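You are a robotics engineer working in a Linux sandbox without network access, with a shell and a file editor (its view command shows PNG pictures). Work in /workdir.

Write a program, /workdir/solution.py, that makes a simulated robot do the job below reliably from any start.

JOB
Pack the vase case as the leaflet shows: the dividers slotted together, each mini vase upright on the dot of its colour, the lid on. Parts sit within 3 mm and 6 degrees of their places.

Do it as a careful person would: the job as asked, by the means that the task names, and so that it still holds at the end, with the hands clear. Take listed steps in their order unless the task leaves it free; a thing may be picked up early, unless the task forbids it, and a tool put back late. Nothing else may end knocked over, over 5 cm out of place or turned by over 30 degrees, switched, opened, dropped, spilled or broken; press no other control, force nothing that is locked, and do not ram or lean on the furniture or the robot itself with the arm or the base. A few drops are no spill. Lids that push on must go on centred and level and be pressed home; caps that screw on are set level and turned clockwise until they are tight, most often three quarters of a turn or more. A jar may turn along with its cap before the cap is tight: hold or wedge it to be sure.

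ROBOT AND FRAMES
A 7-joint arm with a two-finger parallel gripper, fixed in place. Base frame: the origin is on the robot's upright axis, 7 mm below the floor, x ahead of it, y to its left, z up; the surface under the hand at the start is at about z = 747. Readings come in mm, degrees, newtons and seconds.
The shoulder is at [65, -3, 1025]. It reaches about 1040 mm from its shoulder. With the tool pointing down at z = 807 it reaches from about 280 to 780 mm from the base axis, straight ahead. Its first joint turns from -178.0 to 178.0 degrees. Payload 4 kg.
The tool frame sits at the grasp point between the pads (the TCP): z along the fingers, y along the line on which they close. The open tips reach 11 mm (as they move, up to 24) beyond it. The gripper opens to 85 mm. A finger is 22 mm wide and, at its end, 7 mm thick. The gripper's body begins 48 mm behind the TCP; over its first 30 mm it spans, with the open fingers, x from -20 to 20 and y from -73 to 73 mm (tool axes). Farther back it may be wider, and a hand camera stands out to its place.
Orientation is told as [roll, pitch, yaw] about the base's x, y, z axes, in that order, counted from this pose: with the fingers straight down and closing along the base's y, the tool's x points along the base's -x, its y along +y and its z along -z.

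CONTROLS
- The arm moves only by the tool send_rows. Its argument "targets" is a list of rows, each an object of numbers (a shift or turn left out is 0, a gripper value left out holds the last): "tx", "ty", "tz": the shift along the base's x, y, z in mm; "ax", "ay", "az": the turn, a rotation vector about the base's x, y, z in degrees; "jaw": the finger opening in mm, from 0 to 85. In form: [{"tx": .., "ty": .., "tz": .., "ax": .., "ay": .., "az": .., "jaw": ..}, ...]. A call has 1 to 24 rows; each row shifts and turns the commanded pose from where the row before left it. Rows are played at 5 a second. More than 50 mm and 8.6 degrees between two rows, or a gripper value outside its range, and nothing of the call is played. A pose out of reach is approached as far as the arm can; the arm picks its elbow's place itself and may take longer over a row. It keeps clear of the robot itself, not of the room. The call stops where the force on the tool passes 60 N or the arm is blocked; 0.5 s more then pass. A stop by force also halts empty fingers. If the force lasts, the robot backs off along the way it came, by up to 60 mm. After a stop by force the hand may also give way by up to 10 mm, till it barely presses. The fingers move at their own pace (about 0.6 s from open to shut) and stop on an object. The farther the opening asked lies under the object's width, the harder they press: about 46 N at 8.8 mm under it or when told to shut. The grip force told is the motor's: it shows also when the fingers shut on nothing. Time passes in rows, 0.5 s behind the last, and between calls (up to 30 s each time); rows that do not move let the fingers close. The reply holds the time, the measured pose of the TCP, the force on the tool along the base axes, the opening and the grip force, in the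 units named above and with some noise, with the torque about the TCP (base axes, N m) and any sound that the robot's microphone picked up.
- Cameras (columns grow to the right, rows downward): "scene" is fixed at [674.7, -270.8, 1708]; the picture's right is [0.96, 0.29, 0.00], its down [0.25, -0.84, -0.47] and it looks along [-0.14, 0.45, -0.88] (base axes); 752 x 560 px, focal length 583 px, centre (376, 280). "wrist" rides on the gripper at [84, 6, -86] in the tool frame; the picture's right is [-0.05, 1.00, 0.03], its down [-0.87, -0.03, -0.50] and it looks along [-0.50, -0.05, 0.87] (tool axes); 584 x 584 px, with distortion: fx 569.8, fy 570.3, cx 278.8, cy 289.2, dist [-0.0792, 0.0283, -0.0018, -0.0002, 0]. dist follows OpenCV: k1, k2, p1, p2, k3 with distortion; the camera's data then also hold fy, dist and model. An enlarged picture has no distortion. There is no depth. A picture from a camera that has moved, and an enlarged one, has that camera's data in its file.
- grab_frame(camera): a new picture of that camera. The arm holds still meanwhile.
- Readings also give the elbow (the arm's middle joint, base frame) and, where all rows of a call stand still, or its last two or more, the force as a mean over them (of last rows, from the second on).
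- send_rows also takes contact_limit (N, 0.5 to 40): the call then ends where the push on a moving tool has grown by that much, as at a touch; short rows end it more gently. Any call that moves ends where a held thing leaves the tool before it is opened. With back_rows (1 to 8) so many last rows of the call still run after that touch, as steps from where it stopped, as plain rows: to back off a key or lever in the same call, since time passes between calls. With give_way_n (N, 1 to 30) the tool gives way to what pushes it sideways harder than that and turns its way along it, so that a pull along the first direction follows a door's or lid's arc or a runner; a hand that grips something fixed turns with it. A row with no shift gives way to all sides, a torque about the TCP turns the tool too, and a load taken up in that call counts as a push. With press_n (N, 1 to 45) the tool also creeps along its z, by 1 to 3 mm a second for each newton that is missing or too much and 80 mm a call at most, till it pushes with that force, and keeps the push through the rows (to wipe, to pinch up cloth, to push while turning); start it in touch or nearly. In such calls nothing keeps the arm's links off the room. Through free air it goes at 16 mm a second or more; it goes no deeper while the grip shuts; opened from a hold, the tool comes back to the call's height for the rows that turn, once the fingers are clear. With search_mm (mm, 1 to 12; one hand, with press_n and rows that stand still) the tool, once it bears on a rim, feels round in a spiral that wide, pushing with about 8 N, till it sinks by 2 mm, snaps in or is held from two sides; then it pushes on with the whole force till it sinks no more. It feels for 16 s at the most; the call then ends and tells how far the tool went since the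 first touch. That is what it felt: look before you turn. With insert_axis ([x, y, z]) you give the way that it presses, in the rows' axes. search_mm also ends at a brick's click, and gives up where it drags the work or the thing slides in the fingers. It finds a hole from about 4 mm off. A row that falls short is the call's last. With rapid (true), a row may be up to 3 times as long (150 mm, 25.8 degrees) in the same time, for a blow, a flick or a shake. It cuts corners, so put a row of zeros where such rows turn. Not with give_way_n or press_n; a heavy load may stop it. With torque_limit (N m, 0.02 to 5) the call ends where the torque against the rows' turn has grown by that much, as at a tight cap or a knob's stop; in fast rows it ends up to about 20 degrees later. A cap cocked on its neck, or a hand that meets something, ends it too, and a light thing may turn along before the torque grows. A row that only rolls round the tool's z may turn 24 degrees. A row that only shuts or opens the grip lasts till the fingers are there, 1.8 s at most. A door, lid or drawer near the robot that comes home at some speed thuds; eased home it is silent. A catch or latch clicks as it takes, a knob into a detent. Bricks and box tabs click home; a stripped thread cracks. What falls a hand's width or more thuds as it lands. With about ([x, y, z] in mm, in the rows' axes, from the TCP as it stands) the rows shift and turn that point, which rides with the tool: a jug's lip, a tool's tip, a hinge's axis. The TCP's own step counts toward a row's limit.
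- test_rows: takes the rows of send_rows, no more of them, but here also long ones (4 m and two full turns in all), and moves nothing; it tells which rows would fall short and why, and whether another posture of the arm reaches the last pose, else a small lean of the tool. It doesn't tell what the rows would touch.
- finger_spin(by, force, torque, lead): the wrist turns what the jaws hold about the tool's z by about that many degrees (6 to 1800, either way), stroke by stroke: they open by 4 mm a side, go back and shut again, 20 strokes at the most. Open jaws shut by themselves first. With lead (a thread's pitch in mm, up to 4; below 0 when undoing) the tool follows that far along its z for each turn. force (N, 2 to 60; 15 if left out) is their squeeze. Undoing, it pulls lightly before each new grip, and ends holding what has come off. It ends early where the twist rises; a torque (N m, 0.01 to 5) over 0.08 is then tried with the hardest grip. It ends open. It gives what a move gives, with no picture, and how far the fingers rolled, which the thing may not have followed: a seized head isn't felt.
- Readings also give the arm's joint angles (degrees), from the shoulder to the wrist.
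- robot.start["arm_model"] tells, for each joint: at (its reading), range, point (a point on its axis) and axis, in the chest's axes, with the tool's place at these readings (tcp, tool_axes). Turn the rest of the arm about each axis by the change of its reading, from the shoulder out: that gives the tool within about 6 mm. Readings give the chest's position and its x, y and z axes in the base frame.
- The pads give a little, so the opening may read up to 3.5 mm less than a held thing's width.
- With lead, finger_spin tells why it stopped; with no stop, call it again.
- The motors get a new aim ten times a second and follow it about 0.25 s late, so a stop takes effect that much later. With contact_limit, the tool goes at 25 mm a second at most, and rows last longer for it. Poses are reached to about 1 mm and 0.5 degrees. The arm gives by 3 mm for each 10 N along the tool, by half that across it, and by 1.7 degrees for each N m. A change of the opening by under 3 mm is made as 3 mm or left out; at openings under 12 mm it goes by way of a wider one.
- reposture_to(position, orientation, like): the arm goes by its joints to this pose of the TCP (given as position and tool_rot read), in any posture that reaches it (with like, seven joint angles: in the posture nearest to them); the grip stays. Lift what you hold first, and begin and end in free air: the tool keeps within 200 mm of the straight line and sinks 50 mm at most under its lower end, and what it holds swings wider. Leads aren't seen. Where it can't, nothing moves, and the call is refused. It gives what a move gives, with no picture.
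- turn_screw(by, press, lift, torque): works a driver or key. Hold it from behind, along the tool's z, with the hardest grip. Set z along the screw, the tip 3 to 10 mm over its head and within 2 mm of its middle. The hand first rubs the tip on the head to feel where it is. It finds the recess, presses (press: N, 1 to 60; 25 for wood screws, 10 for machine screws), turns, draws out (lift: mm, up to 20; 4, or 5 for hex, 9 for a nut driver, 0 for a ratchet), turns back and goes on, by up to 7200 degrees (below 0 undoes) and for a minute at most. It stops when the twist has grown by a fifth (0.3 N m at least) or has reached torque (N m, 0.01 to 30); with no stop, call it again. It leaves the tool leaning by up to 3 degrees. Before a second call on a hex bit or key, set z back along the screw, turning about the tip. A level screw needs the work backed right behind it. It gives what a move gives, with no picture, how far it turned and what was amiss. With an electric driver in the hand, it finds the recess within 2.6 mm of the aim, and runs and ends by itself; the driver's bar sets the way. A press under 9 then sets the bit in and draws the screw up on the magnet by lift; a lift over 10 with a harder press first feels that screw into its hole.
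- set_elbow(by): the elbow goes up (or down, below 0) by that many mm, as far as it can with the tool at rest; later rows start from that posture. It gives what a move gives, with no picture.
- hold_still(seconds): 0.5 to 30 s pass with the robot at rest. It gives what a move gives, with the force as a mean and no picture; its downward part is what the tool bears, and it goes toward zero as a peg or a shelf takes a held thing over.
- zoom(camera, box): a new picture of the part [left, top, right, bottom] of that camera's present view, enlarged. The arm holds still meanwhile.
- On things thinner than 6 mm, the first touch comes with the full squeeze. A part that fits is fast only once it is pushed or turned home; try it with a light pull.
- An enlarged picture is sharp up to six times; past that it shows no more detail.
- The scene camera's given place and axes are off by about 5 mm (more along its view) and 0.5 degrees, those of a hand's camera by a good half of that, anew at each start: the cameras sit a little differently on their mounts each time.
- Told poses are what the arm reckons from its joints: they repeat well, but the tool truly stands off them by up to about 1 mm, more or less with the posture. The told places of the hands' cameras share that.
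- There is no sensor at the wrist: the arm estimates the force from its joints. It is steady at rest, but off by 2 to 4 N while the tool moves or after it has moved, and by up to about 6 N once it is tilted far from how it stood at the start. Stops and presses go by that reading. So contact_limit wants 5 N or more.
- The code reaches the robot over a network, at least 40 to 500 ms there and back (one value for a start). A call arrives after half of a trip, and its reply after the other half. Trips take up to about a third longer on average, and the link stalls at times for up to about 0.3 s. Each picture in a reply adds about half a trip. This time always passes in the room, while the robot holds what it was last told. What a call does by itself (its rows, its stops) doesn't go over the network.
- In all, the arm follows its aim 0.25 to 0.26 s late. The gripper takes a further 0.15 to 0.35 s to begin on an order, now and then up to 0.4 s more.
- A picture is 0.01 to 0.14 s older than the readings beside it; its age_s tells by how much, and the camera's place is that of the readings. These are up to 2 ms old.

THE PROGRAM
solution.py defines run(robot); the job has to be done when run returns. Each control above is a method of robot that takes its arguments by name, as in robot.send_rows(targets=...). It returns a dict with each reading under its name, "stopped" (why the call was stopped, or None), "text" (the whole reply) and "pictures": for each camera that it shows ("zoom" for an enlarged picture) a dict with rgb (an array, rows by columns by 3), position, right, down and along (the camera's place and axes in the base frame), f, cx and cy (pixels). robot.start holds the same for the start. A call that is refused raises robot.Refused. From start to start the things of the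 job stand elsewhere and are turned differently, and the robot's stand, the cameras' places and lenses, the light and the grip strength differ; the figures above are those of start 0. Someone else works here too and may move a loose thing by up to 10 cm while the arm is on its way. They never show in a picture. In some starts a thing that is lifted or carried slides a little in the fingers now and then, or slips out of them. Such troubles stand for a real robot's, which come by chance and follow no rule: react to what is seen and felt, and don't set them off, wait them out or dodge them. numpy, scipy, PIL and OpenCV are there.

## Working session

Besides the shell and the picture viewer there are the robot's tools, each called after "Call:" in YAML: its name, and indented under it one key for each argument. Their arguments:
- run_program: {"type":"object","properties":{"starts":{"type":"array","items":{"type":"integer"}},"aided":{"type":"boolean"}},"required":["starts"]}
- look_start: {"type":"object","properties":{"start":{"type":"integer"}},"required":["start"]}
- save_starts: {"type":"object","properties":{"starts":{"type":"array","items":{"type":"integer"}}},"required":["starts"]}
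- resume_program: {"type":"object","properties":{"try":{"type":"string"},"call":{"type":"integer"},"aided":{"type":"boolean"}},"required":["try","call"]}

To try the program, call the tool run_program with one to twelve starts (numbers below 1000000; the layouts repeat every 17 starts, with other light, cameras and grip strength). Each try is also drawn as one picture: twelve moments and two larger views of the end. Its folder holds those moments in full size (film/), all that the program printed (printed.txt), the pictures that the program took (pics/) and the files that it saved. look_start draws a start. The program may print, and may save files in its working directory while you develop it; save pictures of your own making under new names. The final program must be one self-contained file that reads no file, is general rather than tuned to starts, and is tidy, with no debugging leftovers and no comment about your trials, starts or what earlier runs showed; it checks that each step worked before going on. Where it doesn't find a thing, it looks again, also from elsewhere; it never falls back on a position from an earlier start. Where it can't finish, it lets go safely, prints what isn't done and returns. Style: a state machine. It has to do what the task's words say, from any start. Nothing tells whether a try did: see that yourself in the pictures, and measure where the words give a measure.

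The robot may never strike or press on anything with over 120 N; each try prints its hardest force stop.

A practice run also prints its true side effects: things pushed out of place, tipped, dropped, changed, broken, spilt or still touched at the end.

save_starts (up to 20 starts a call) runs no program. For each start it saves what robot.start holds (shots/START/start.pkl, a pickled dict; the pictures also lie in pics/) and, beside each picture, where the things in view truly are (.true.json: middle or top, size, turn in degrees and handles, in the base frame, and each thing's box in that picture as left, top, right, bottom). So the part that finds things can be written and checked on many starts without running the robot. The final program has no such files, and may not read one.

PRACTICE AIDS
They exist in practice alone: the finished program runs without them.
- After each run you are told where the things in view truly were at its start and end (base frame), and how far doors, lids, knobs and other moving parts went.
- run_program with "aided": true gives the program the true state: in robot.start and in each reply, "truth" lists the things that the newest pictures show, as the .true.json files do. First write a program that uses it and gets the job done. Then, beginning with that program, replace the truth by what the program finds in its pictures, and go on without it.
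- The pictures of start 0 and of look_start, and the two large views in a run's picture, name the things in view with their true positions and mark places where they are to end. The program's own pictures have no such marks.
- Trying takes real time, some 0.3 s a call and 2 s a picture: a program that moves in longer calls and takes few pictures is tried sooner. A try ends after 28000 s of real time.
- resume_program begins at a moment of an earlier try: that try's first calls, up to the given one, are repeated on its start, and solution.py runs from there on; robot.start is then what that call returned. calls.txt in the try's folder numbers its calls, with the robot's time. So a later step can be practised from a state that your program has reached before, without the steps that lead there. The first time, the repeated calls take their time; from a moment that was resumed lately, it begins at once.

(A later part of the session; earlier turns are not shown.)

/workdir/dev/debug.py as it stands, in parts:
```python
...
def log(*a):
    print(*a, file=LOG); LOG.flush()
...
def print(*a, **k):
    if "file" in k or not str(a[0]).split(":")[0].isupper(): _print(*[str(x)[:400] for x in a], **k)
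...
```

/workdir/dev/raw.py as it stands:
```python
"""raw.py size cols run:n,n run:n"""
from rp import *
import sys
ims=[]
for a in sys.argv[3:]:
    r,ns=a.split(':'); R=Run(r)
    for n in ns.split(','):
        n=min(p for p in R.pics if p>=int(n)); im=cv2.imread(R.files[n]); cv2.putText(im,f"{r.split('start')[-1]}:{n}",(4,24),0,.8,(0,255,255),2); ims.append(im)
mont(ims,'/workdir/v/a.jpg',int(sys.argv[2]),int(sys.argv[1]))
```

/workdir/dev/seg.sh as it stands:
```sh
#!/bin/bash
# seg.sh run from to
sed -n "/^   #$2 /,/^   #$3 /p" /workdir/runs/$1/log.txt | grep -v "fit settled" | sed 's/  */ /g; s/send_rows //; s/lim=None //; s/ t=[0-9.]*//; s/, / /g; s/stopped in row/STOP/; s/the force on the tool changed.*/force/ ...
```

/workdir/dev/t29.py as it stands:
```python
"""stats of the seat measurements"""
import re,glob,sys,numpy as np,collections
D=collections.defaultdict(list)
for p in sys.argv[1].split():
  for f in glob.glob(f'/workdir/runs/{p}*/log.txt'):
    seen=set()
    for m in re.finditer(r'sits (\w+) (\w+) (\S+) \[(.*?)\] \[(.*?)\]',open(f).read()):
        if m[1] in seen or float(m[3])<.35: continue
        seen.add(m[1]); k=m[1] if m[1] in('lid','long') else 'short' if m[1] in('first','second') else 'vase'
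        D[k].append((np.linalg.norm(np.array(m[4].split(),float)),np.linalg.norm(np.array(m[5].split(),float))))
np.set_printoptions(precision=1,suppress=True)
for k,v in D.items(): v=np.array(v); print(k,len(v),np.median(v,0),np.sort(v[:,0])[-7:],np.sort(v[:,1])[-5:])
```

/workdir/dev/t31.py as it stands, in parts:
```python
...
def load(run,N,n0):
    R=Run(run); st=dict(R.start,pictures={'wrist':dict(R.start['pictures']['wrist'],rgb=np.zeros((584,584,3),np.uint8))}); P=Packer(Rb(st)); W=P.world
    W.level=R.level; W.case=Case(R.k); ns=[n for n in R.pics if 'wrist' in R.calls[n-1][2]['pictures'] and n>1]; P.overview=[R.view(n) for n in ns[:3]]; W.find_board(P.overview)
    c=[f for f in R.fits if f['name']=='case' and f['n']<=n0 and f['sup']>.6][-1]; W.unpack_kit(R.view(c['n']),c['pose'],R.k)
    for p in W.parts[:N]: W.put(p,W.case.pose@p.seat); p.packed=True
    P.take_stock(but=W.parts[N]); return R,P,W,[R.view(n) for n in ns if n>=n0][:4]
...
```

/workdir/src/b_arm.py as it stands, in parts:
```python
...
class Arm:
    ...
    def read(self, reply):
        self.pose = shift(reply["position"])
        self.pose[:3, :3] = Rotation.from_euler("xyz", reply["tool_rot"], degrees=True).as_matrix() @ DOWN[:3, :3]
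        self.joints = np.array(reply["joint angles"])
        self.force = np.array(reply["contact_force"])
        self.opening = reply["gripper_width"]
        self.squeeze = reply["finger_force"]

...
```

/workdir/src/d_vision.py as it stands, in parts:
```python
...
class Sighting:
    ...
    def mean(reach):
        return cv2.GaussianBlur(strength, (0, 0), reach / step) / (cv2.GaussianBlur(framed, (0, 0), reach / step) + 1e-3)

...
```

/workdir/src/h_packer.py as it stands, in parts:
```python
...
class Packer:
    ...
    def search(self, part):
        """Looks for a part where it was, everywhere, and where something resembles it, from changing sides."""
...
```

```bash
cd /workdir; cat > dev/t50.py <<'P'
import glob,pickle,re,sys,numpy as np
for arg in sys.argv[1:]:
    run,col=arg.split(':'); d=glob.glob(f'runs/{run}')[0]
    st,calls=pickle.load(open(d+'/calls.pkl','rb')); txt=open(d+'/log.txt').read()
    for m in re.finditer(r'GRASP (%s) vase.*?\n(.*?)(?=^[A-Z])'%col,txt,re.S|re.M):
        ns=[int(x) for x in re.findall(r'^   #(\d+) send_rows',m.group(2),re.M)]
        p=re.search(r'plan .*pitch (\d+) w ([\d.]+)',m.group(2))
        print(arg,p and p.groups(),' | '.join(f"{calls[n-1][1]['targets'][0]['jaw']:.1f}>{calls[n-1][2]['gripper_width']} {calls[n-1][2]['finger_force']}{'!' if calls[n-1][2]['stopped'] else ''}" for n in ns[-19:]))
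P
python dev/t50.py 039_start164:purple 044_start258:blue 044_start258:green 050_start308:yellow 050_start308:blue 039_start161:yellow
```

```text
039_start164:purple ('0', '41.5') 40.4>41.3 1.3 | 40.4>41.3 1.8 | 40.4>41.3 2.2 | 45.1>45.4 0.1 | 40.1>42.2 0.1! | 44.8>45.1 0.1 | 39.8>40.0 21.2 | 39.8>41.3 2.0! | 39.8>41.3 1.4 | 39.8>41.3 1.3 | 44.5>44.8 0.1 | 39.5>41.3 3.1 | 39.5>41.3 2.6 | 39.5>41.3 2.0 | 39.5>41.3 2.6 | 39.5>41.3 3.1 | 39.5>41.3 2.8 | 39.5>41.3 2.9 | 39.5>41.3 2.4
044_start258:blue ('0', '42.6') 47.1>47.7 0.0 | 42.1>42.9 0.0 | 46.8>46.8 0.1 | 41.8>42.9 0.9 | 46.5>46.5 0.1 | 41.5>42.3 1.3 | 46.2>45.9 0.1 | 41.2>42.3 1.9 | 45.9>45.9 0.1 | 40.9>42.3 1.6 | 45.6>45.9 0.0 | 40.6>42.0 7.9 | 40.6>42.9 1.8! | 40.6>42.3 2.6 | 40.6>42.3 3.2 | 40.6>42.3 2.5 | 40.6>42.3 2.0 | 40.6>42.3 2.6 | 40.6>42.3 2.4
044_start258:green ('15', '42.6') 41.2>42.3 1.3 | 45.9>45.9 0.1 | 40.9>42.3 1.7 | 45.6>45.9 0.0 | 40.6>42.0 5.4! | 40.6>45.3 2.1! | 40.6>39.9 0.0 | 40.6>42.3 2.3 | 45.3>45.6 0.0 | 40.3>42.3 1.5! | 45.0>44.7 0.0 | 40.0>42.0 3.1 | 40.0>42.0 3.7 | 40.0>42.0 3.5 | 40.0>42.0 2.6 | 40.0>42.0 3.3 | 40.0>42.0 3.2 | 40.0>42.0 3.0 | 40.0>42.0 3.3
044_start258:green ('0', '42.6') 47.7>48.3 0.1 | 42.7>43.2 0.1 | 47.4>47.1 0.1 | 42.4>42.9 0.5 | 47.1>47.7 0.0 | 42.1>42.9 0.4 | 46.8>46.8 0.0 | 41.8>42.9 0.6 | 46.5>46.5 0.0 | 41.5>42.3 1.4 | 46.2>45.9 0.1 | 41.2>42.3 2.0 | 41.2>42.3 1.9 | 41.2>42.3 2.1 | 41.2>42.3 2.2 | 41.2>42.3 1.6 | 41.2>42.3 1.7 | 41.2>42.3 1.6 | 41.2>42.3 0.9
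050_start308:yellow ('0', '41.5') 46.6>46.5 0.0 | 41.6>41.6 0.5 | 46.3>46.5 0.1 | 41.3>41.6 0.6 | 46.0>46.5 0.4 | 41.0>41.6 0.1 | 45.7>45.5 0.1 | 40.7>41.2 1.7 | 45.4>45.5 0.1 | 40.4>41.2 1.8 | 45.1>44.9 0.1 | 40.1>40.7 2.9 | 40.1>40.7 2.5 | 40.1>40.7 2.6 | 40.1>40.7 2.6 | 40.1>40.7 3.1 | 40.1>40.7 2.3 | 40.1>40.7 2.6 | 40.1>40.7 2.7
050_start308:blue ('0', '41.5') 46.9>46.7 0.1 | 41.9>42.1 0.2 | 46.6>46.7 0.4 | 41.6>42.1 0.2 | 46.3>46.7 0.0 | 41.3>42.1 0.2 | 46.0>46.0 0.5 | 41.0>41.2 1.8 | 45.7>46.0 0.1 | 40.7>41.6 1.1 | 45.4>45.3 0.0 | 40.4>40.7 2.5 | 40.4>40.7 2.7 | 40.4>40.7 2.0 | 40.4>40.7 2.7 | 40.4>40.7 2.3 | 40.4>40.7 2.6 | 40.4>40.7 2.5 | 40.4>40.7 2.7
039_start161:yellow ('0', '41.7') 46.8>46.9 0.0 | 41.8>42.2 0.2 | 46.5>47.3 0.1 | 41.5>42.2 0.2 | 46.2>45.9 0.0 | 41.2>41.5 0.4 | 45.9>46.2 0.1 | 40.9>41.5 0.9 | 45.6>45.2 0.1 | 40.6>41.1 1.4 | 45.3>45.6 0.0 | 40.3>40.1 6.6 | 40.3>40.1 6.1 | 40.3>40.1 6.3 | 40.3>40.1 5.9 | 40.3>40.1 6.2 | 40.3>40.1 5.8 | 40.3>40.1 6.4 | 40.3>40.1 5.8
```

```bash
cd /workdir; cat > dev/t51.py <<'P'
import glob,pickle,re,sys,numpy as np
import matplotlib; matplotlib.use('Agg')
P
python dev/t51.py 2>&1 | tail -1; cat > dev/t51.py <<'P'
import glob,pickle,re,sys,numpy as np
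for d in sorted(sum([glob.glob(f'runs/{n}') for n in sys.argv[1:]],[])):
    st,calls=pickle.load(open(d+'/calls.pkl','rb')); txt=open(d+'/log.txt').read()
    print(d[5:])
    for m in list(re.finditer(r'GRASP (\w+) vase.*?\n(.*?)(?=^[A-Z])',txt,re.S|re.M))[:6]:
        body=m.group(2); p=re.search(r'plan .*pitch (\d+) w ([\d.]+)',body)
        if not p: continue
        ns=[int(x) for x in re.findall(r'^   #(\d+) send_rows n=1 lim=None',body,re.M)]
        w=float(p.group(2)); out={}
        for n in ns:
            j=calls[n-1][1]['targets'][0]['jaw']; r=calls[n-1][2]
            if j<w+0.8: out.setdefault(round(j,1),[]).append((r['finger_force'],r['stopped']))
        print('  ',m.group(1)[0],' '.join(f"{np.mean([f for f,_ in v]):.1f}{'!' if any(s for _,s in v) else ''}" for v in out.values()))
P
python dev/t51.py 039_start164 039_start161 039_start167 044_start258 044_start173 050_start308 050_start180 050_start311
```

```text
ModuleNotFoundError: No module named 'matplotlib'
039_start161
   y 0.0 0.7 0.2 0.2 0.4 0.9 1.4 6.2
   o 0.1 0.7 0.5 0.4 1.3 0.9 1.9 5.6
   r 0.5 0.4 0.2 1.5 1.4 1.2 1.9 5.5
   p 0.0 0.1 0.0 1.2 0.9 1.0 1.9 5.2
   b 0.2 0.0 0.5 1.2 1.2 0.7 1.5 5.3
   g 0.0 1.1 0.7 0.7 1.9 3.3
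039_start164
   y 0.0 0.0 0.3 0.7 0.3 1.3 2.1
   o 0.1 0.0 0.8 0.4 0.5 1.5 2.4
   r 0.0 0.1 0.5 0.4 0.4 1.3 1.8 5.1
   p 0.1 0.1 1.0 1.2 0.8 1.8 1.9 0.1! 6.5! 2.7
   b 0.1 0.0 1.1 1.0 0.0 1.2 1.9 5.0
   g 0.0 0.0 0.3 0.4 0.6 1.5 2.1
039_start167
   y 0.0 0.0 0.6 0.4 1.1 1.9 1.4 2.8
   o 0.0 0.0 0.9 0.5 0.4 1.7 1.1 2.6
   r 0.0 0.0 0.6 1.1 0.7 1.4 1.3 2.5
   p 0.1 0.2 0.8 2.4
   p 0.1 0.1 0.1 0.5 0.4 0.3 1.4 1.0 2.6
   p 0.1 0.0 0.6 0.3 0.7 1.5 1.3 1.8 6.5
044_start173
   y 0.0 0.1 0.0 0.5 0.0 1.4 1.7 1.4 2.3
   o 0.0 0.1 0.1 0.5 0.3 1.5 1.1 2.1
   r 0.0 0.1 0.1 0.4 0.4 1.6 1.5 1.5 1.8 2.3
   p 0.1 0.0 0.6 0.3 0.7 0.8 1.1 1.4 2.0
   b 0.0 0.2 0.1 0.6 0.4 1.1 1.7 1.9 1.8 2.2
   g 0.0 0.1 0.2 0.5 0.3 1.1 1.1 1.7 2.0
044_start258
   y 0.0 0.1 0.0 0.0 1.3 1.3 1.5 1.9 2.0
   o 0.0 0.1 0.0 0.1 1.2 1.4 1.2 1.9 1.9 2.4!
   r 0.1 0.0 0.6 0.6 1.0 1.7 1.9
   p 0.0 0.0 0.1 0.1 0.8 1.4 2.0 1.7 1.9 3.7
   b 0.1 0.0 0.0 1.0 0.0 0.9 1.3 1.9 1.6 3.2!
   g 0.1 0.2 0.3 0.5 1.3 0.6 0.9 1.3 1.7 2.5! 1.5! 3.2
050_start180
   y 0.1 0.0 0.9 0.1 1.0 0.7 1.9 4.7
   o 0.1 0.5 0.4 1.3 0.8 1.5 4.3
   r 0.1 0.0 0.0 0.1 0.7 1.3 1.6 5.1
   p 0.1 0.1 0.0 0.0 0.4 0.9 1.9 5.2
   b 0.4 0.5 0.1 0.1 1.7 1.3 1.2 5.0
   g 0.6 0.1 0.0 0.0 0.9 0.4 1.8 4.8
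050_start308
   y 0.0 0.0 0.5 0.6 0.1 1.7 1.8 2.7
   o 0.0 0.0 0.5 0.5 0.8 1.5 1.5 2.8
   r 0.5 0.7 0.8 0.1 1.9 0.9 3.3
   r 0.0 0.3 0.0 0.6 0.9 0.7 2.1
   r 0.4 0.0 0.6 0.2 0.1 1.3 1.5 2.6
   p 0.0 0.0 0.0 0.9 0.8 0.9 2.1
050_start311
   y 0.1 0.1 0.4 1.8 1.7 2.9
   o 0.1 0.5 0.3 1.7 1.2 3.1
   r 0.2 0.2 0.2 1.6 0.9 2.7
   p 0.1 0.1 0.7 0.4 2.0
   b 0.1 0.0 0.1 1.2 1.1 2.2
   g 0.1 0.1 0.1 0.4 1.2 0.9 3.0
```

```bash
cd /workdir; cat > dev/t52.py <<'P'
import glob,pickle,re,sys,numpy as np
S=[];D=[]
for d in sorted(sum([glob.glob(f'runs/{n}_*') for n in sys.argv[1:]],[])):
    try: st,calls=pickle.load(open(d+'/calls.pkl','rb'))
    except Exception: continue
    txt=open(d+'/log.txt').read()
    for m in re.finditer(r'^(CARRY|SEAT) (\w+) vase.*?\n(.*?)(?=^[A-Z])',txt,re.S|re.M):
        ns=[int(x) for x in re.findall(r'^   #(\d+) send_rows',m.group(3),re.M)]
        if not ns: continue
        f=[calls[n-1][2]['finger_force'] for n in ns]; left=[n for n in ns if 'held' in (calls[n-1][2]['stopped'] or '')]
        S.append((m.group(1)=='SEAT',max(f),np.mean(f),len(ns)))
        if max(f)>7 or left or np.mean(f)<0.9: print(d[5:],m.group(1),m.group(2),f,left)
S=np.array(S)
for k in (0,1): print('seat' if k else 'carry',*(np.percentile(S[S[:,0]==k,i],[0,5,50,95,100]).round(1) for i in (1,2,3)))
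P
python dev/t52.py 039 044 050; cd dev; python t29.py '050*' | tail -12; cd ..; dev/seg.sh 050_start311 170 200 130 | grep -v "^ \(review\|follow\|fit\)"
```

```text
039_start154 CARRY yellow [3.9] [179]
039_start154 CARRY orange [0.0] [243]
039_start161 SEAT green [3.6, 2.9, 3.8, 3.7, 1.7] [445]
039_start162 CARRY green [2.4] [449]
carry [0.  2.1 2.8 5.4 6.6] [0.  1.8 2.6 5.2 6.4] [1. 4. 4. 5. 9.]
seat [1.8 2.4 3.1 5.6 6.8] [1.6 2.  2.7 5.1 6.3] [ 3.  3.  3.  6. 12.]
long 7 [0.3 0. ] [0.  0.  0.1 0.3 0.3 0.4 0.4] [0.  0.  0.  0.1 0.1]
short 14 [0.4 0.2] [0.5 0.5 0.5 0.7 0.7 0.9 1. ] [0.3 0.3 0.4 0.5 0.7]
vase 42 [0.6 0.3] [1.1 1.2 1.3 1.4 1.4 1.4 1.5] [0.5 0.6 0.6 1.2 1.2]
lid 7 [0.7 0. ] [0.1 0.6 0.7 0.7 0.7 0.9 0.9] [0.  0.  0.  0.  0.1]
 #170 reposture_to n=0 p=[497.7 57.4 902.9] r=[-2.2 2.5 -167.0] F=[-0.1 0.0 0.8] w=84.8 0.0N 
 = orange vase [504.18 68.18 735.01] ERR [-3.53 -0.62 -2.29] yaw 0.2 lean 16.7/17
GRASP orange vase cpu 33
 #171 n=8 p=[494.3 48.4 837.7] r=[-12.0 -3.1 166.0] F=[-0.3 0.1 2.1] w=52.9 0.0N 
 #172 pic 38
 confirm orange sup 0.99 shown 1.00 d [-0.4 -0.8 0.9] [-0.5 -0.4 0.2]
 #173 n=1 p=[496.2 49.8 833.9] r=[-11.9 -3.5 166.5] F=[-0.2 0.0 1.5] w=52.9 0.2N 
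 #174 n=15 lim=6.0 p=[495.2 59.2 790.0] r=[-11.9 -3.6 166.5] F=[-1.0 -0.5 0.8] w=52.9 0.2N 
 #175 n=1 p=[495.4 58.9 791.1] r=[-11.9 -3.5 166.5] F=[-1.1 -0.6 0.4] w=50.0 0.4N 
 #176 n=1 p=[495.4 58.9 791.1] r=[-11.9 -3.5 166.5] F=[-1.2 -0.7 0.0] w=45.1 0.2N 
 #177 n=1 p=[495.4 58.9 791.1] r=[-11.9 -3.5 166.5] F=[-1.4 -0.7 0.2] w=50.0 0.6N 
 #178 n=1 p=[495.4 58.9 791.1] r=[-11.9 -3.5 166.5] F=[-1.1 -0.6 0.2] w=45.1 0.3N 
 #179 n=1 p=[495.4 58.9 791.1] r=[-11.9 -3.5 166.5] F=[-1.1 -0.6 0.2] w=48.9 0.1N 
 #180 n=1 p=[495.4 58.9 791.1] r=[-11.9 -3.5 166.5] F=[-1.1 -0.8 0.1] w=45.1 0.9N 
 #181 n=1 p=[495.4 58.9 791.1] r=[-11.9 -3.5 166.5] F=[-1.3 -0.7 0.3] w=49.1 0.0N 
 #182 n=1 p=[495.4 58.9 791.1] r=[-11.9 -3.5 166.5] F=[-1.2 -0.6 0.2] w=44.0 0.3N 
 #183 n=1 p=[495.4 58.9 791.1] r=[-11.9 -3.5 166.5] F=[-1.3 -0.7 0.3] w=49.1 0.2N 
 #184 n=1 p=[495.4 58.9 791.1] r=[-11.9 -3.5 166.5] F=[-1.2 -0.6 0.2] w=44.0 0.1N 
 #185 n=1 p=[495.4 58.9 791.1] r=[-11.9 -3.5 166.5] F=[-1.0 -0.7 0.2] w=49.1 0.0N 
 #186 n=1 p=[495.4 58.9 791.1] r=[-11.9 -3.5 166.5] F=[-1.3 -0.6 0.3] w=44.0 0.1N 
 #187 n=1 p=[495.4 58.9 791.1] r=[-11.9 -3.5 166.5] F=[-1.2 -0.4 0.2] w=48.1 0.0N 
 #188 n=1 p=[495.4 58.9 791.2] r=[-12.0 -3.5 166.5] F=[-0.9 -0.2 0.4] w=43.2 0.5N 
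 #189 n=1 p=[495.4 58.9 791.2] r=[-12.0 -3.5 166.5] F=[-1.0 -0.5 0.0] w=48.1 0.1N 
 #190 n=1 p=[495.4 59.0 790.2] r=[-12.0 -3.5 166.5] F=[-0.2 -0.1 1.2] w=43.2 0.3N 
 #191 n=1 p=[495.4 59.0 790.2] r=[-12.0 -3.5 166.5] F=[-0.1 -0.1 0.7] w=47.2 0.0N 
 #192 n=1 p=[495.4 59.0 790.3] r=[-12.0 -3.5 166.5] F=[0.0 -0.3 1.0] w=42.9 1.7N 
 #193 n=1 p=[495.4 59.0 790.3] r=[-12.0 -3.5 166.5] F=[-0.3 -0.2 0.8] w=47.2 0.0N 
 #194 n=1 p=[495.4 58.9 790.3] r=[-12.0 -3.5 166.5] F=[-0.2 -0.5 1.1] w=43.2 1.2N 
 #195 n=1 p=[495.4 59.0 790.4] r=[-12.0 -3.5 166.5] F=[-0.2 -0.3 0.9] w=46.4 0.0N 
 #196 n=1 p=[495.4 58.9 790.5] r=[-12.0 -3.6 166.5] F=[-0.2 -0.4 1.2] w=42.9 3.1N 
 #197 n=1 p=[495.4 58.9 790.5] r=[-12.0 -3.5 166.5] F=[-0.1 -0.4 1.2] w=42.9 3.0N 
 #198 n=1 p=[495.4 58.9 790.5] r=[-12.0 -3.5 166.5] F=[-0.2 -0.3 1.4] w=42.9 3.3N 
 #199 n=1 p=[495.4 58.9 790.5] r=[-12.0 -3.5 166.5] F=[-0.1 -0.4 1.4] w=42.9 2.8N 
 #200 n=1 p=[495.4 58.9 790.5] r=[-12.0 -3.5 166.5] F=[-0.2 -0.6 1.5] w=42.9 3.2N 
```

```bash
cd /workdir; grep -n "plan \|^RELEASE\|^SEAT" runs/050_start320/log.txt | head; grep -A22 -m1 "^CARRY" runs/050_start320/log.txt | tail -1; awk '/^CARRY/{c++} c>=1' runs/050_start320/log.txt | grep -v "^      \(review\|follow\|fit\)" | head -28 | sed 's/  */ /g; s/send_rows //; s/lim=None //; s/ t=[0-9.]*//; s/, / /g' | cut -c1-140; sed -n '/^class Divider/,/^class /p' src/e_parts.py
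```

```text
104:  plan [12.  -0.  38.6] pitch 0 w 2.0 bank 0.0 True [459.62 242.22 759.91]
615:  plan [-39.2   18.27  14.64] pitch 90 w 29.3 bank 0.0 False [284.56 519.54 799.89]
628:SEAT long divider cpu 680
632:RELEASE long divider cpu 680
746:  plan [-39.2   18.27  14.64] pitch 90 w 29.3 bank 0.0 False [284.02 519.21 799.98]
758:SEAT long divider cpu 732
762:RELEASE long divider cpu 732
849:  plan [-53.2   18.27  14.64] pitch 90 w 29.3 bank 0.0 False [284.02 519.21 799.98]
861:SEAT long divider cpu 774
865:RELEASE long divider cpu 774
  = case [463.33 242.93 753.65] ERR [ 0.33 -1.07  0.26] yaw 0.1 lean 0.0/0
CARRY long divider cpu 680
 #394 n=24 p=[386.2 343.4 880.7] r=[0.2 0.0 -167.5] F=[0.0 0.2 1.1] w=29.2 5.2N 
 #395 n=13 p=[276.8 559.6 853.1] r=[-0.1 0.0 -100.3] F=[0.2 -2.1 -0.1] w=29.2 5.4N 
 #396 n=1 p=[276.6 559.4 853.4] r=[-0.1 0.0 -100.3] F=[0.1 -2.1 -0.5] w=29.2 4.7N 
 #397 n=1 p=[276.6 559.4 853.3] r=[-0.1 0.0 -100.3] F=[0.1 -2.1 -0.5] w=29.2 5.0N 
 #398 n=1 p=[276.7 559.4 853.3] r=[-0.1 0.0 -100.3] F=[0.1 -2.2 -0.4] w=29.2 5.3N 
 #399 pic 89
 load long est [-0. 0.09 0. ] [-0. -0. -0.02] sup 0.66 true [-1.08 0.19 -0.17] 90 /90.0 
 confirm lid sup 0.08 shown 0.00 d [-0.1 -1. -0.1] [ 0. 0. -0.2]
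 = long divider [284.5 518.46 834.84] ERR [ 0.1 1.08 -0.17] yaw -0.3 lean 90.0/90
 = case [463.33 242.93 753.65] ERR [ 0.33 -1.07 0.26] yaw 0.1 lean 0.0/0
SEAT long divider cpu 680
 #400 n=3 p=[277.1 559.5 849.3] r=[-0.1 -0.1 -100.3] F=[-0.1 -0.6 0.3] w=29.2 5.2N 
 #401 n=21 lim=6.0 p=[276.7 559.0 817.7] r=[-0.1 -0.1 -100.3] F=[0.5 -0.3 1.3] w=29.2 5.0N 
 seated [ 1.81 -0.42 0.09] [-0.1 0.05 0.1 ]
RELEASE long divider cpu 680
 #402 n=1 p=[276.8 559.3 817.3] r=[-0.1 0.0 -100.3] F=[0.5 -0.1 1.3] w=29.2 5.0N 
 #403 n=1 p=[276.8 559.2 817.2] r=[-0.1 -0.1 -100.3] F=[0.6 -0.5 1.1] w=35.6 0.1N 
 #404 n=7 p=[277.3 559.5 867.1] r=[-0.1 0.0 -100.3] F=[-0.8 -1.3 -0.4] w=35.6 0.0N 
CHECK long divider cpu 680
 = long divider [284.15 517.77 799.47] ERR [ -0.25 0.39 -35.5 ] yaw -0.3 lean 89.9/90
 = case [463.33 242.93 753.65] ERR [ 0.33 -1.07 0.26] yaw 0.1 lean 0.0/0
CHOOSE long divider cpu 680
FIND long divider cpu 680
 #405 n=18 p=[300.7 502.3 984.8] r=[5.5 -11.0 154.6] F=[0.9 -1.2 0.1] w=35.6 0.0N 
 #406 n=1 p=[300.8 502.3 984.6] r=[5.6 -11.0 154.7] F=[1.0 -1.1 0.0] w=85.3 0.1N 
 #407 pic 90
 #408 n=16 p=[285.9 549.4 984.7] r=[5.1 -10.9 -115.2] F=[0.9 -1.3 0.8] w=85.3 0.1N 
class Divider(Part):
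    needed, needed_in_space = 0.62, 0.75
    good_sides, best_slant = (-120, -90, -60, 60, 90, 120), 25
    play = np.array([0.01, 0.5, 0.01, 0.1, 0.01, 0.2])
    slides = [0 * X]
    ups = ((Z, 2), (Y, 10), (-Y, 10))
    berth = 2.5
    seat_play = np.array([0.2, 5, 0.1, 0.1, 0.1, 50])
    hover = RIM - FLOOR + 8
    entered = 9.0
    slack = (0.8, 1, 0.8)
    press = 8.0

    def __init__(self, name, scale, seat, crosswise):
        self.half = (SHORT_HALF if crosswise else LONG_HALF) * scale
        self.crosswise = crosswise
        slots = (0,) if crosswise else (-CELL / 2, CELL / 2)
        shape, self.any_light, seated = divider_shapes(scale, self.half / scale, slots, slots_up=not crosswise)
        super().__init__(name, shape, seat)
        self.seated_shape = seated

    def sightings(self, view, world):
        """Each straight white edge may be the top or the foot of a divider."""
        height = DIVIDER_HEIGHT * self.shape.scale
        guesses = []
        for pixels in view.without(world.blockers(self)).white_lines():
            for z in (0, height):
                a, b = view.on_level(pixels, world.level + z) - Z * z
                if 25 < norm(b - a) < 2 * self.half + 10 and world.on_table(np.array([a, b])).all():
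                    inward = unit(b - a) * (self.half - 2)
                    guesses += [self.standing(middle, heading(b - a)) for middle in (a + inward, b - inward)]
        seen = recognise([view], self.shape, guesses, FLAT_ON_BOARD, 4, tries=10)
        return [sighting for sighting in seen if self.ends_show(view, sighting.pose)]

    def sightings_in_space(self, views, world, near):
        """Any free edge on which the views agree may be a long side of the divider, however it lies."""
        ends = np.vstack([space_lines(*pair) for pair in itertools.combinations(views, 2)])
        ends = ends[(abs(ends - near - Z * 30) < [250, 250, 62]).all(axis=(1, 2))]
        worth = (sum(on_lines(view, ends) for view in views) - 2.5) * np.sqrt(norm(ends[:, 1] - ends[:, 0], axis=1))
        edges = []
        for a, b in ends[np.argsort(-worth)[:(worth > 0).sum()]]:
            new = all(norm(apply(inverse(edge), [a, b])[:, 1:], axis=1).max() > 3 for edge in edges)
            if new and norm(b - a) < 2 * self.half + 5 and world.clearance((a + b)[None] / 2, self) > 0.7:
                edges.append(shift((a + b) / 2) @ turn(Z * heading(b - a)) @ turn(Y * (angle_between(unit(b - a), Z) - 90)))

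        def best(guesses, free_half, tries):
            spine = self.shape.middle + np.outer(np.linspace(-free_half, free_half, 25), X)
            free = [guess for guess in guesses if world.clearance(apply(guess, spine), self) > -2.2]
            return recognise(views, self.any_light, free, ANYHOW, 3.8, world.blockers(self), tries)

        rough = best([edge @ turn(X * roll) for edge in edges[:25] for roll in range(0, 360, 15)], 10, tries=10)
        flip = shift(2 * self.shape.middle) @ turn(X * 180)
        changes = [shift(X * x) @ way_up for x in np.arange(-self.half, self.half, 4) for way_up in (np.eye(4), flip)]
        return [seen for sighting in rough for seen in best([sighting.pose @ change for change in changes], self.half, tries=2)]

    def ends_show(self, view, pose):
        """Whether the white stops at both ends, so that this is no piece of something longer."""
        top = DIVIDER_HEIGHT * self.shape.scale - 2
        points = apply(pose, [[(side * (self.half + x), 0, top) for x in (-8, -5, 5, 8)] for side in (-1, 1)])
        colours = sample(view.rgb, view.project(points)[0])
        change = norm(colours[:, :2].mean(axis=1) - colours[:, 2:].mean(axis=1), axis=1)
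        return view.shows(points.reshape(-1, 3)).all() and change.min() > 0.15

    def grasps(self):
        """By the faces, with one tip in the camera's view and the fingers clear of the crossings; or by the edges."""
        top = DIVIDER_HEIGHT * self.shape.scale
        offsets = (25, 33, 18, 43) if self.crosswise else (12, 45, 58, 68)
        slants = [(0, bank) for bank in (*np.arange(-7.5, 8, 1.5), -16, 16, -24, 24)]
        slants += itertools.product((-15, 15, -30, 30), (0, -7, 7))
        edgewise = [(0, 5.5), (0, 3), (-15, 4), (15, 4), (-30, 2.5), (30, 2.5)]
        grasps = []
        for twin in self.shape.symmetries:
            for x, (pitch, bank) in itertools.product(offsets, slants):
                cost = abs(x - offsets[0]) + 12 * abs(bank) + 4 * abs(pitch)
                grasps.append(Grasp(twin @ pinch((-x, 0, top), 0, pitch, 15, 2), 2, max(13, 1.5 * abs(bank)), 0, cost, bank))
            grasps += [Grasp(twin @ pinch((-x, 0, top), 0, 0, 10, 2), 2, 8, 0, 25) for x in offsets]
            for x, end, (pitch, depth) in itertools.product(np.arange(self.half - 8, 5, -14), (-1, 1), edgewise):
                tool = twin @ shift((end * x, 0, top / 2)) @ turn(X * 90) @ pinch(0 * X, 0, pitch, depth, top)
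                cost = x + 30 * (5.5 - depth)
                grasps += [Grasp(tool @ turn(Z * roll), top, top + 8, GENTLY, cost) for roll in (0, 180)]
        return grasps

    def pushes(self):
        """Where the side of the shut fingers can push it when it lies flat, and one step of that; from under its middle."""
        behind, beside = np.array([self.half, DIVIDER_HEIGHT * self.shape.scale / 2]) + FINGER_HALF
        ways = [(Y * aside - X * behind, 0, shift(X * 8)) for aside in (0, -5, 5)] + [(-Y * beside, 90, shift(Y * 8))]
        for end, inset in itertools.product((-1, 1), (14, 4)):
            pivot = shift(-X * end * 0.8 * self.half)
            ways.append((X * end * (self.half - inset) - Y * beside, 90, pivot @ turn(Z * end * 8) @ inverse(pivot)))
        return [(twin @ pinch(point, roll + flip, 0, 0, 0), twin @ step @ inverse(twin))
                for point, roll, step in ways for flip in (0, 180) for twin in self.shape.symmetries]

    def stopovers(self, world):
        """Held by its edges, it is laid across a corner of the lid, where the fingers can get at its faces."""
        lid, scale = world.parts[-1], self.shape.scale
        flat = turn(Z * 90) @ turn(X * 90) @ shift(-self.shape.middle)
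        poses = [lid.pose @ shift(corner * scale) @ turn(Z * (heading(np.sign(corner)) + askew)) @ flat
                 for corner in at_height(rectangle(*(LID_HALF - self.half / 4)), LID_TOP + 1)
                 for askew in (-90, -65, -45, -20, 20, 45, 65, 90) if not lid.missing]
        free = [pose for pose in poses if world.clearance(apply(pose, self.shape.skin), self, lid) > 5]
        return super().stopovers(world) + [(lid, free)]

    def tip(self, in_hand):
        """The lower corner of the end that the camera sees, in the tool frame."""
        return max(apply(in_hand, [(side * self.half, 0, 2) for side in (-1, 1)]), key=lambda corner: corner[0])

    def slide(self, view, tool, in_hand, colour):
        """How far it has slid lengthwise, read from where its tip ends in front of a dot of that colour."""
        slides = np.arange(-12, 12, 0.2)
        points = self.tip(in_hand) + box(slides, (-4.5, 0, 4.5), (0,)).reshape(-1, 3, 3)
        left, middle, right = sample(view.paint(colour), view.project(apply(tool, points))[0]).T
        covered = 0.55 * np.minimum(left, right) - middle
        return slides[np.argmax(np.cumsum(covered) - 0.05 * abs(slides))]


class Vase(Part):
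```

```bash
cd /workdir/dev; python raw.py 400 3 050_start320:399,407,409; grep -n "def confirm" -A16 ../src/f_world.py; sed -n '/^def lid_shape/,$p' ../src/c_shapes.py; grep -n "^LID\|^HANDLE" ../src/c_shapes.py
```

```text
252:    def confirm(self, view, part):
253-        """As locate, but a view in which the part's place is hidden does not speak against it."""
254-        return part.refit(view, self).shown < part.glimpse or self.locate([view], part, 0.8 * part.glimpse)
255-
256-    def measure_seated(self, view, part):
257-        """Finds a part in or near its seat. Returns whether the view shows it there."""
258-        seat, blockers = self.seat_of(part), self.blockers(part)
259-        seated = best_of(fit([view], part.seated_shape, seat, part.seat_play, span, blockers, axes=seat) for span in (3, 8))
260-        if seated.support < part.needed - 0.1:
261-            return False
262-        free = fit([view], part.seated_shape, seated.pose, part.seat_play + [0, 0, 4, 0, 1, 0], 3, blockers, axes=seat)
263-        self.put(part, free.pose if free.pose[2, 3] > seat[2, 3] + SEAT_DISTANCE else seated.pose)
264-        return True
265-
266-    def review(self, view, but=None):
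267-        """Notices loose things that are no longer where they were."""
268-        for part in self.things(but):
def lid_shape(scale):
    outline = rectangle(*LID_HALF)
    handle = prism(rectangle(14.85, 8.35), LID_TOP + 0.5, HANDLE_TOP)
    band = [border(a, b, outward, facing) for z, facing in ((-0.2, -Z), (7.5, Z))
            for a, b, outward in sides(rectangle(84.1, 59.0), z)]
    groups = [Edges("handle", list(handle.creases()), 1.5), Edges("band", band, 5.0),
              Edges("haze", level_edges(outline, LID_TOP, Z) + posts(outline, 8, LID_TOP), 5.0)]
    return Shape(scale, [handle], groups, folds=2, clear=[prism(outline, 0, LID_TOP)])


9:LID_HALF, LID_TOP, HANDLE_TOP = np.array([83.3, 58.1]), 44.5, 61.4
```

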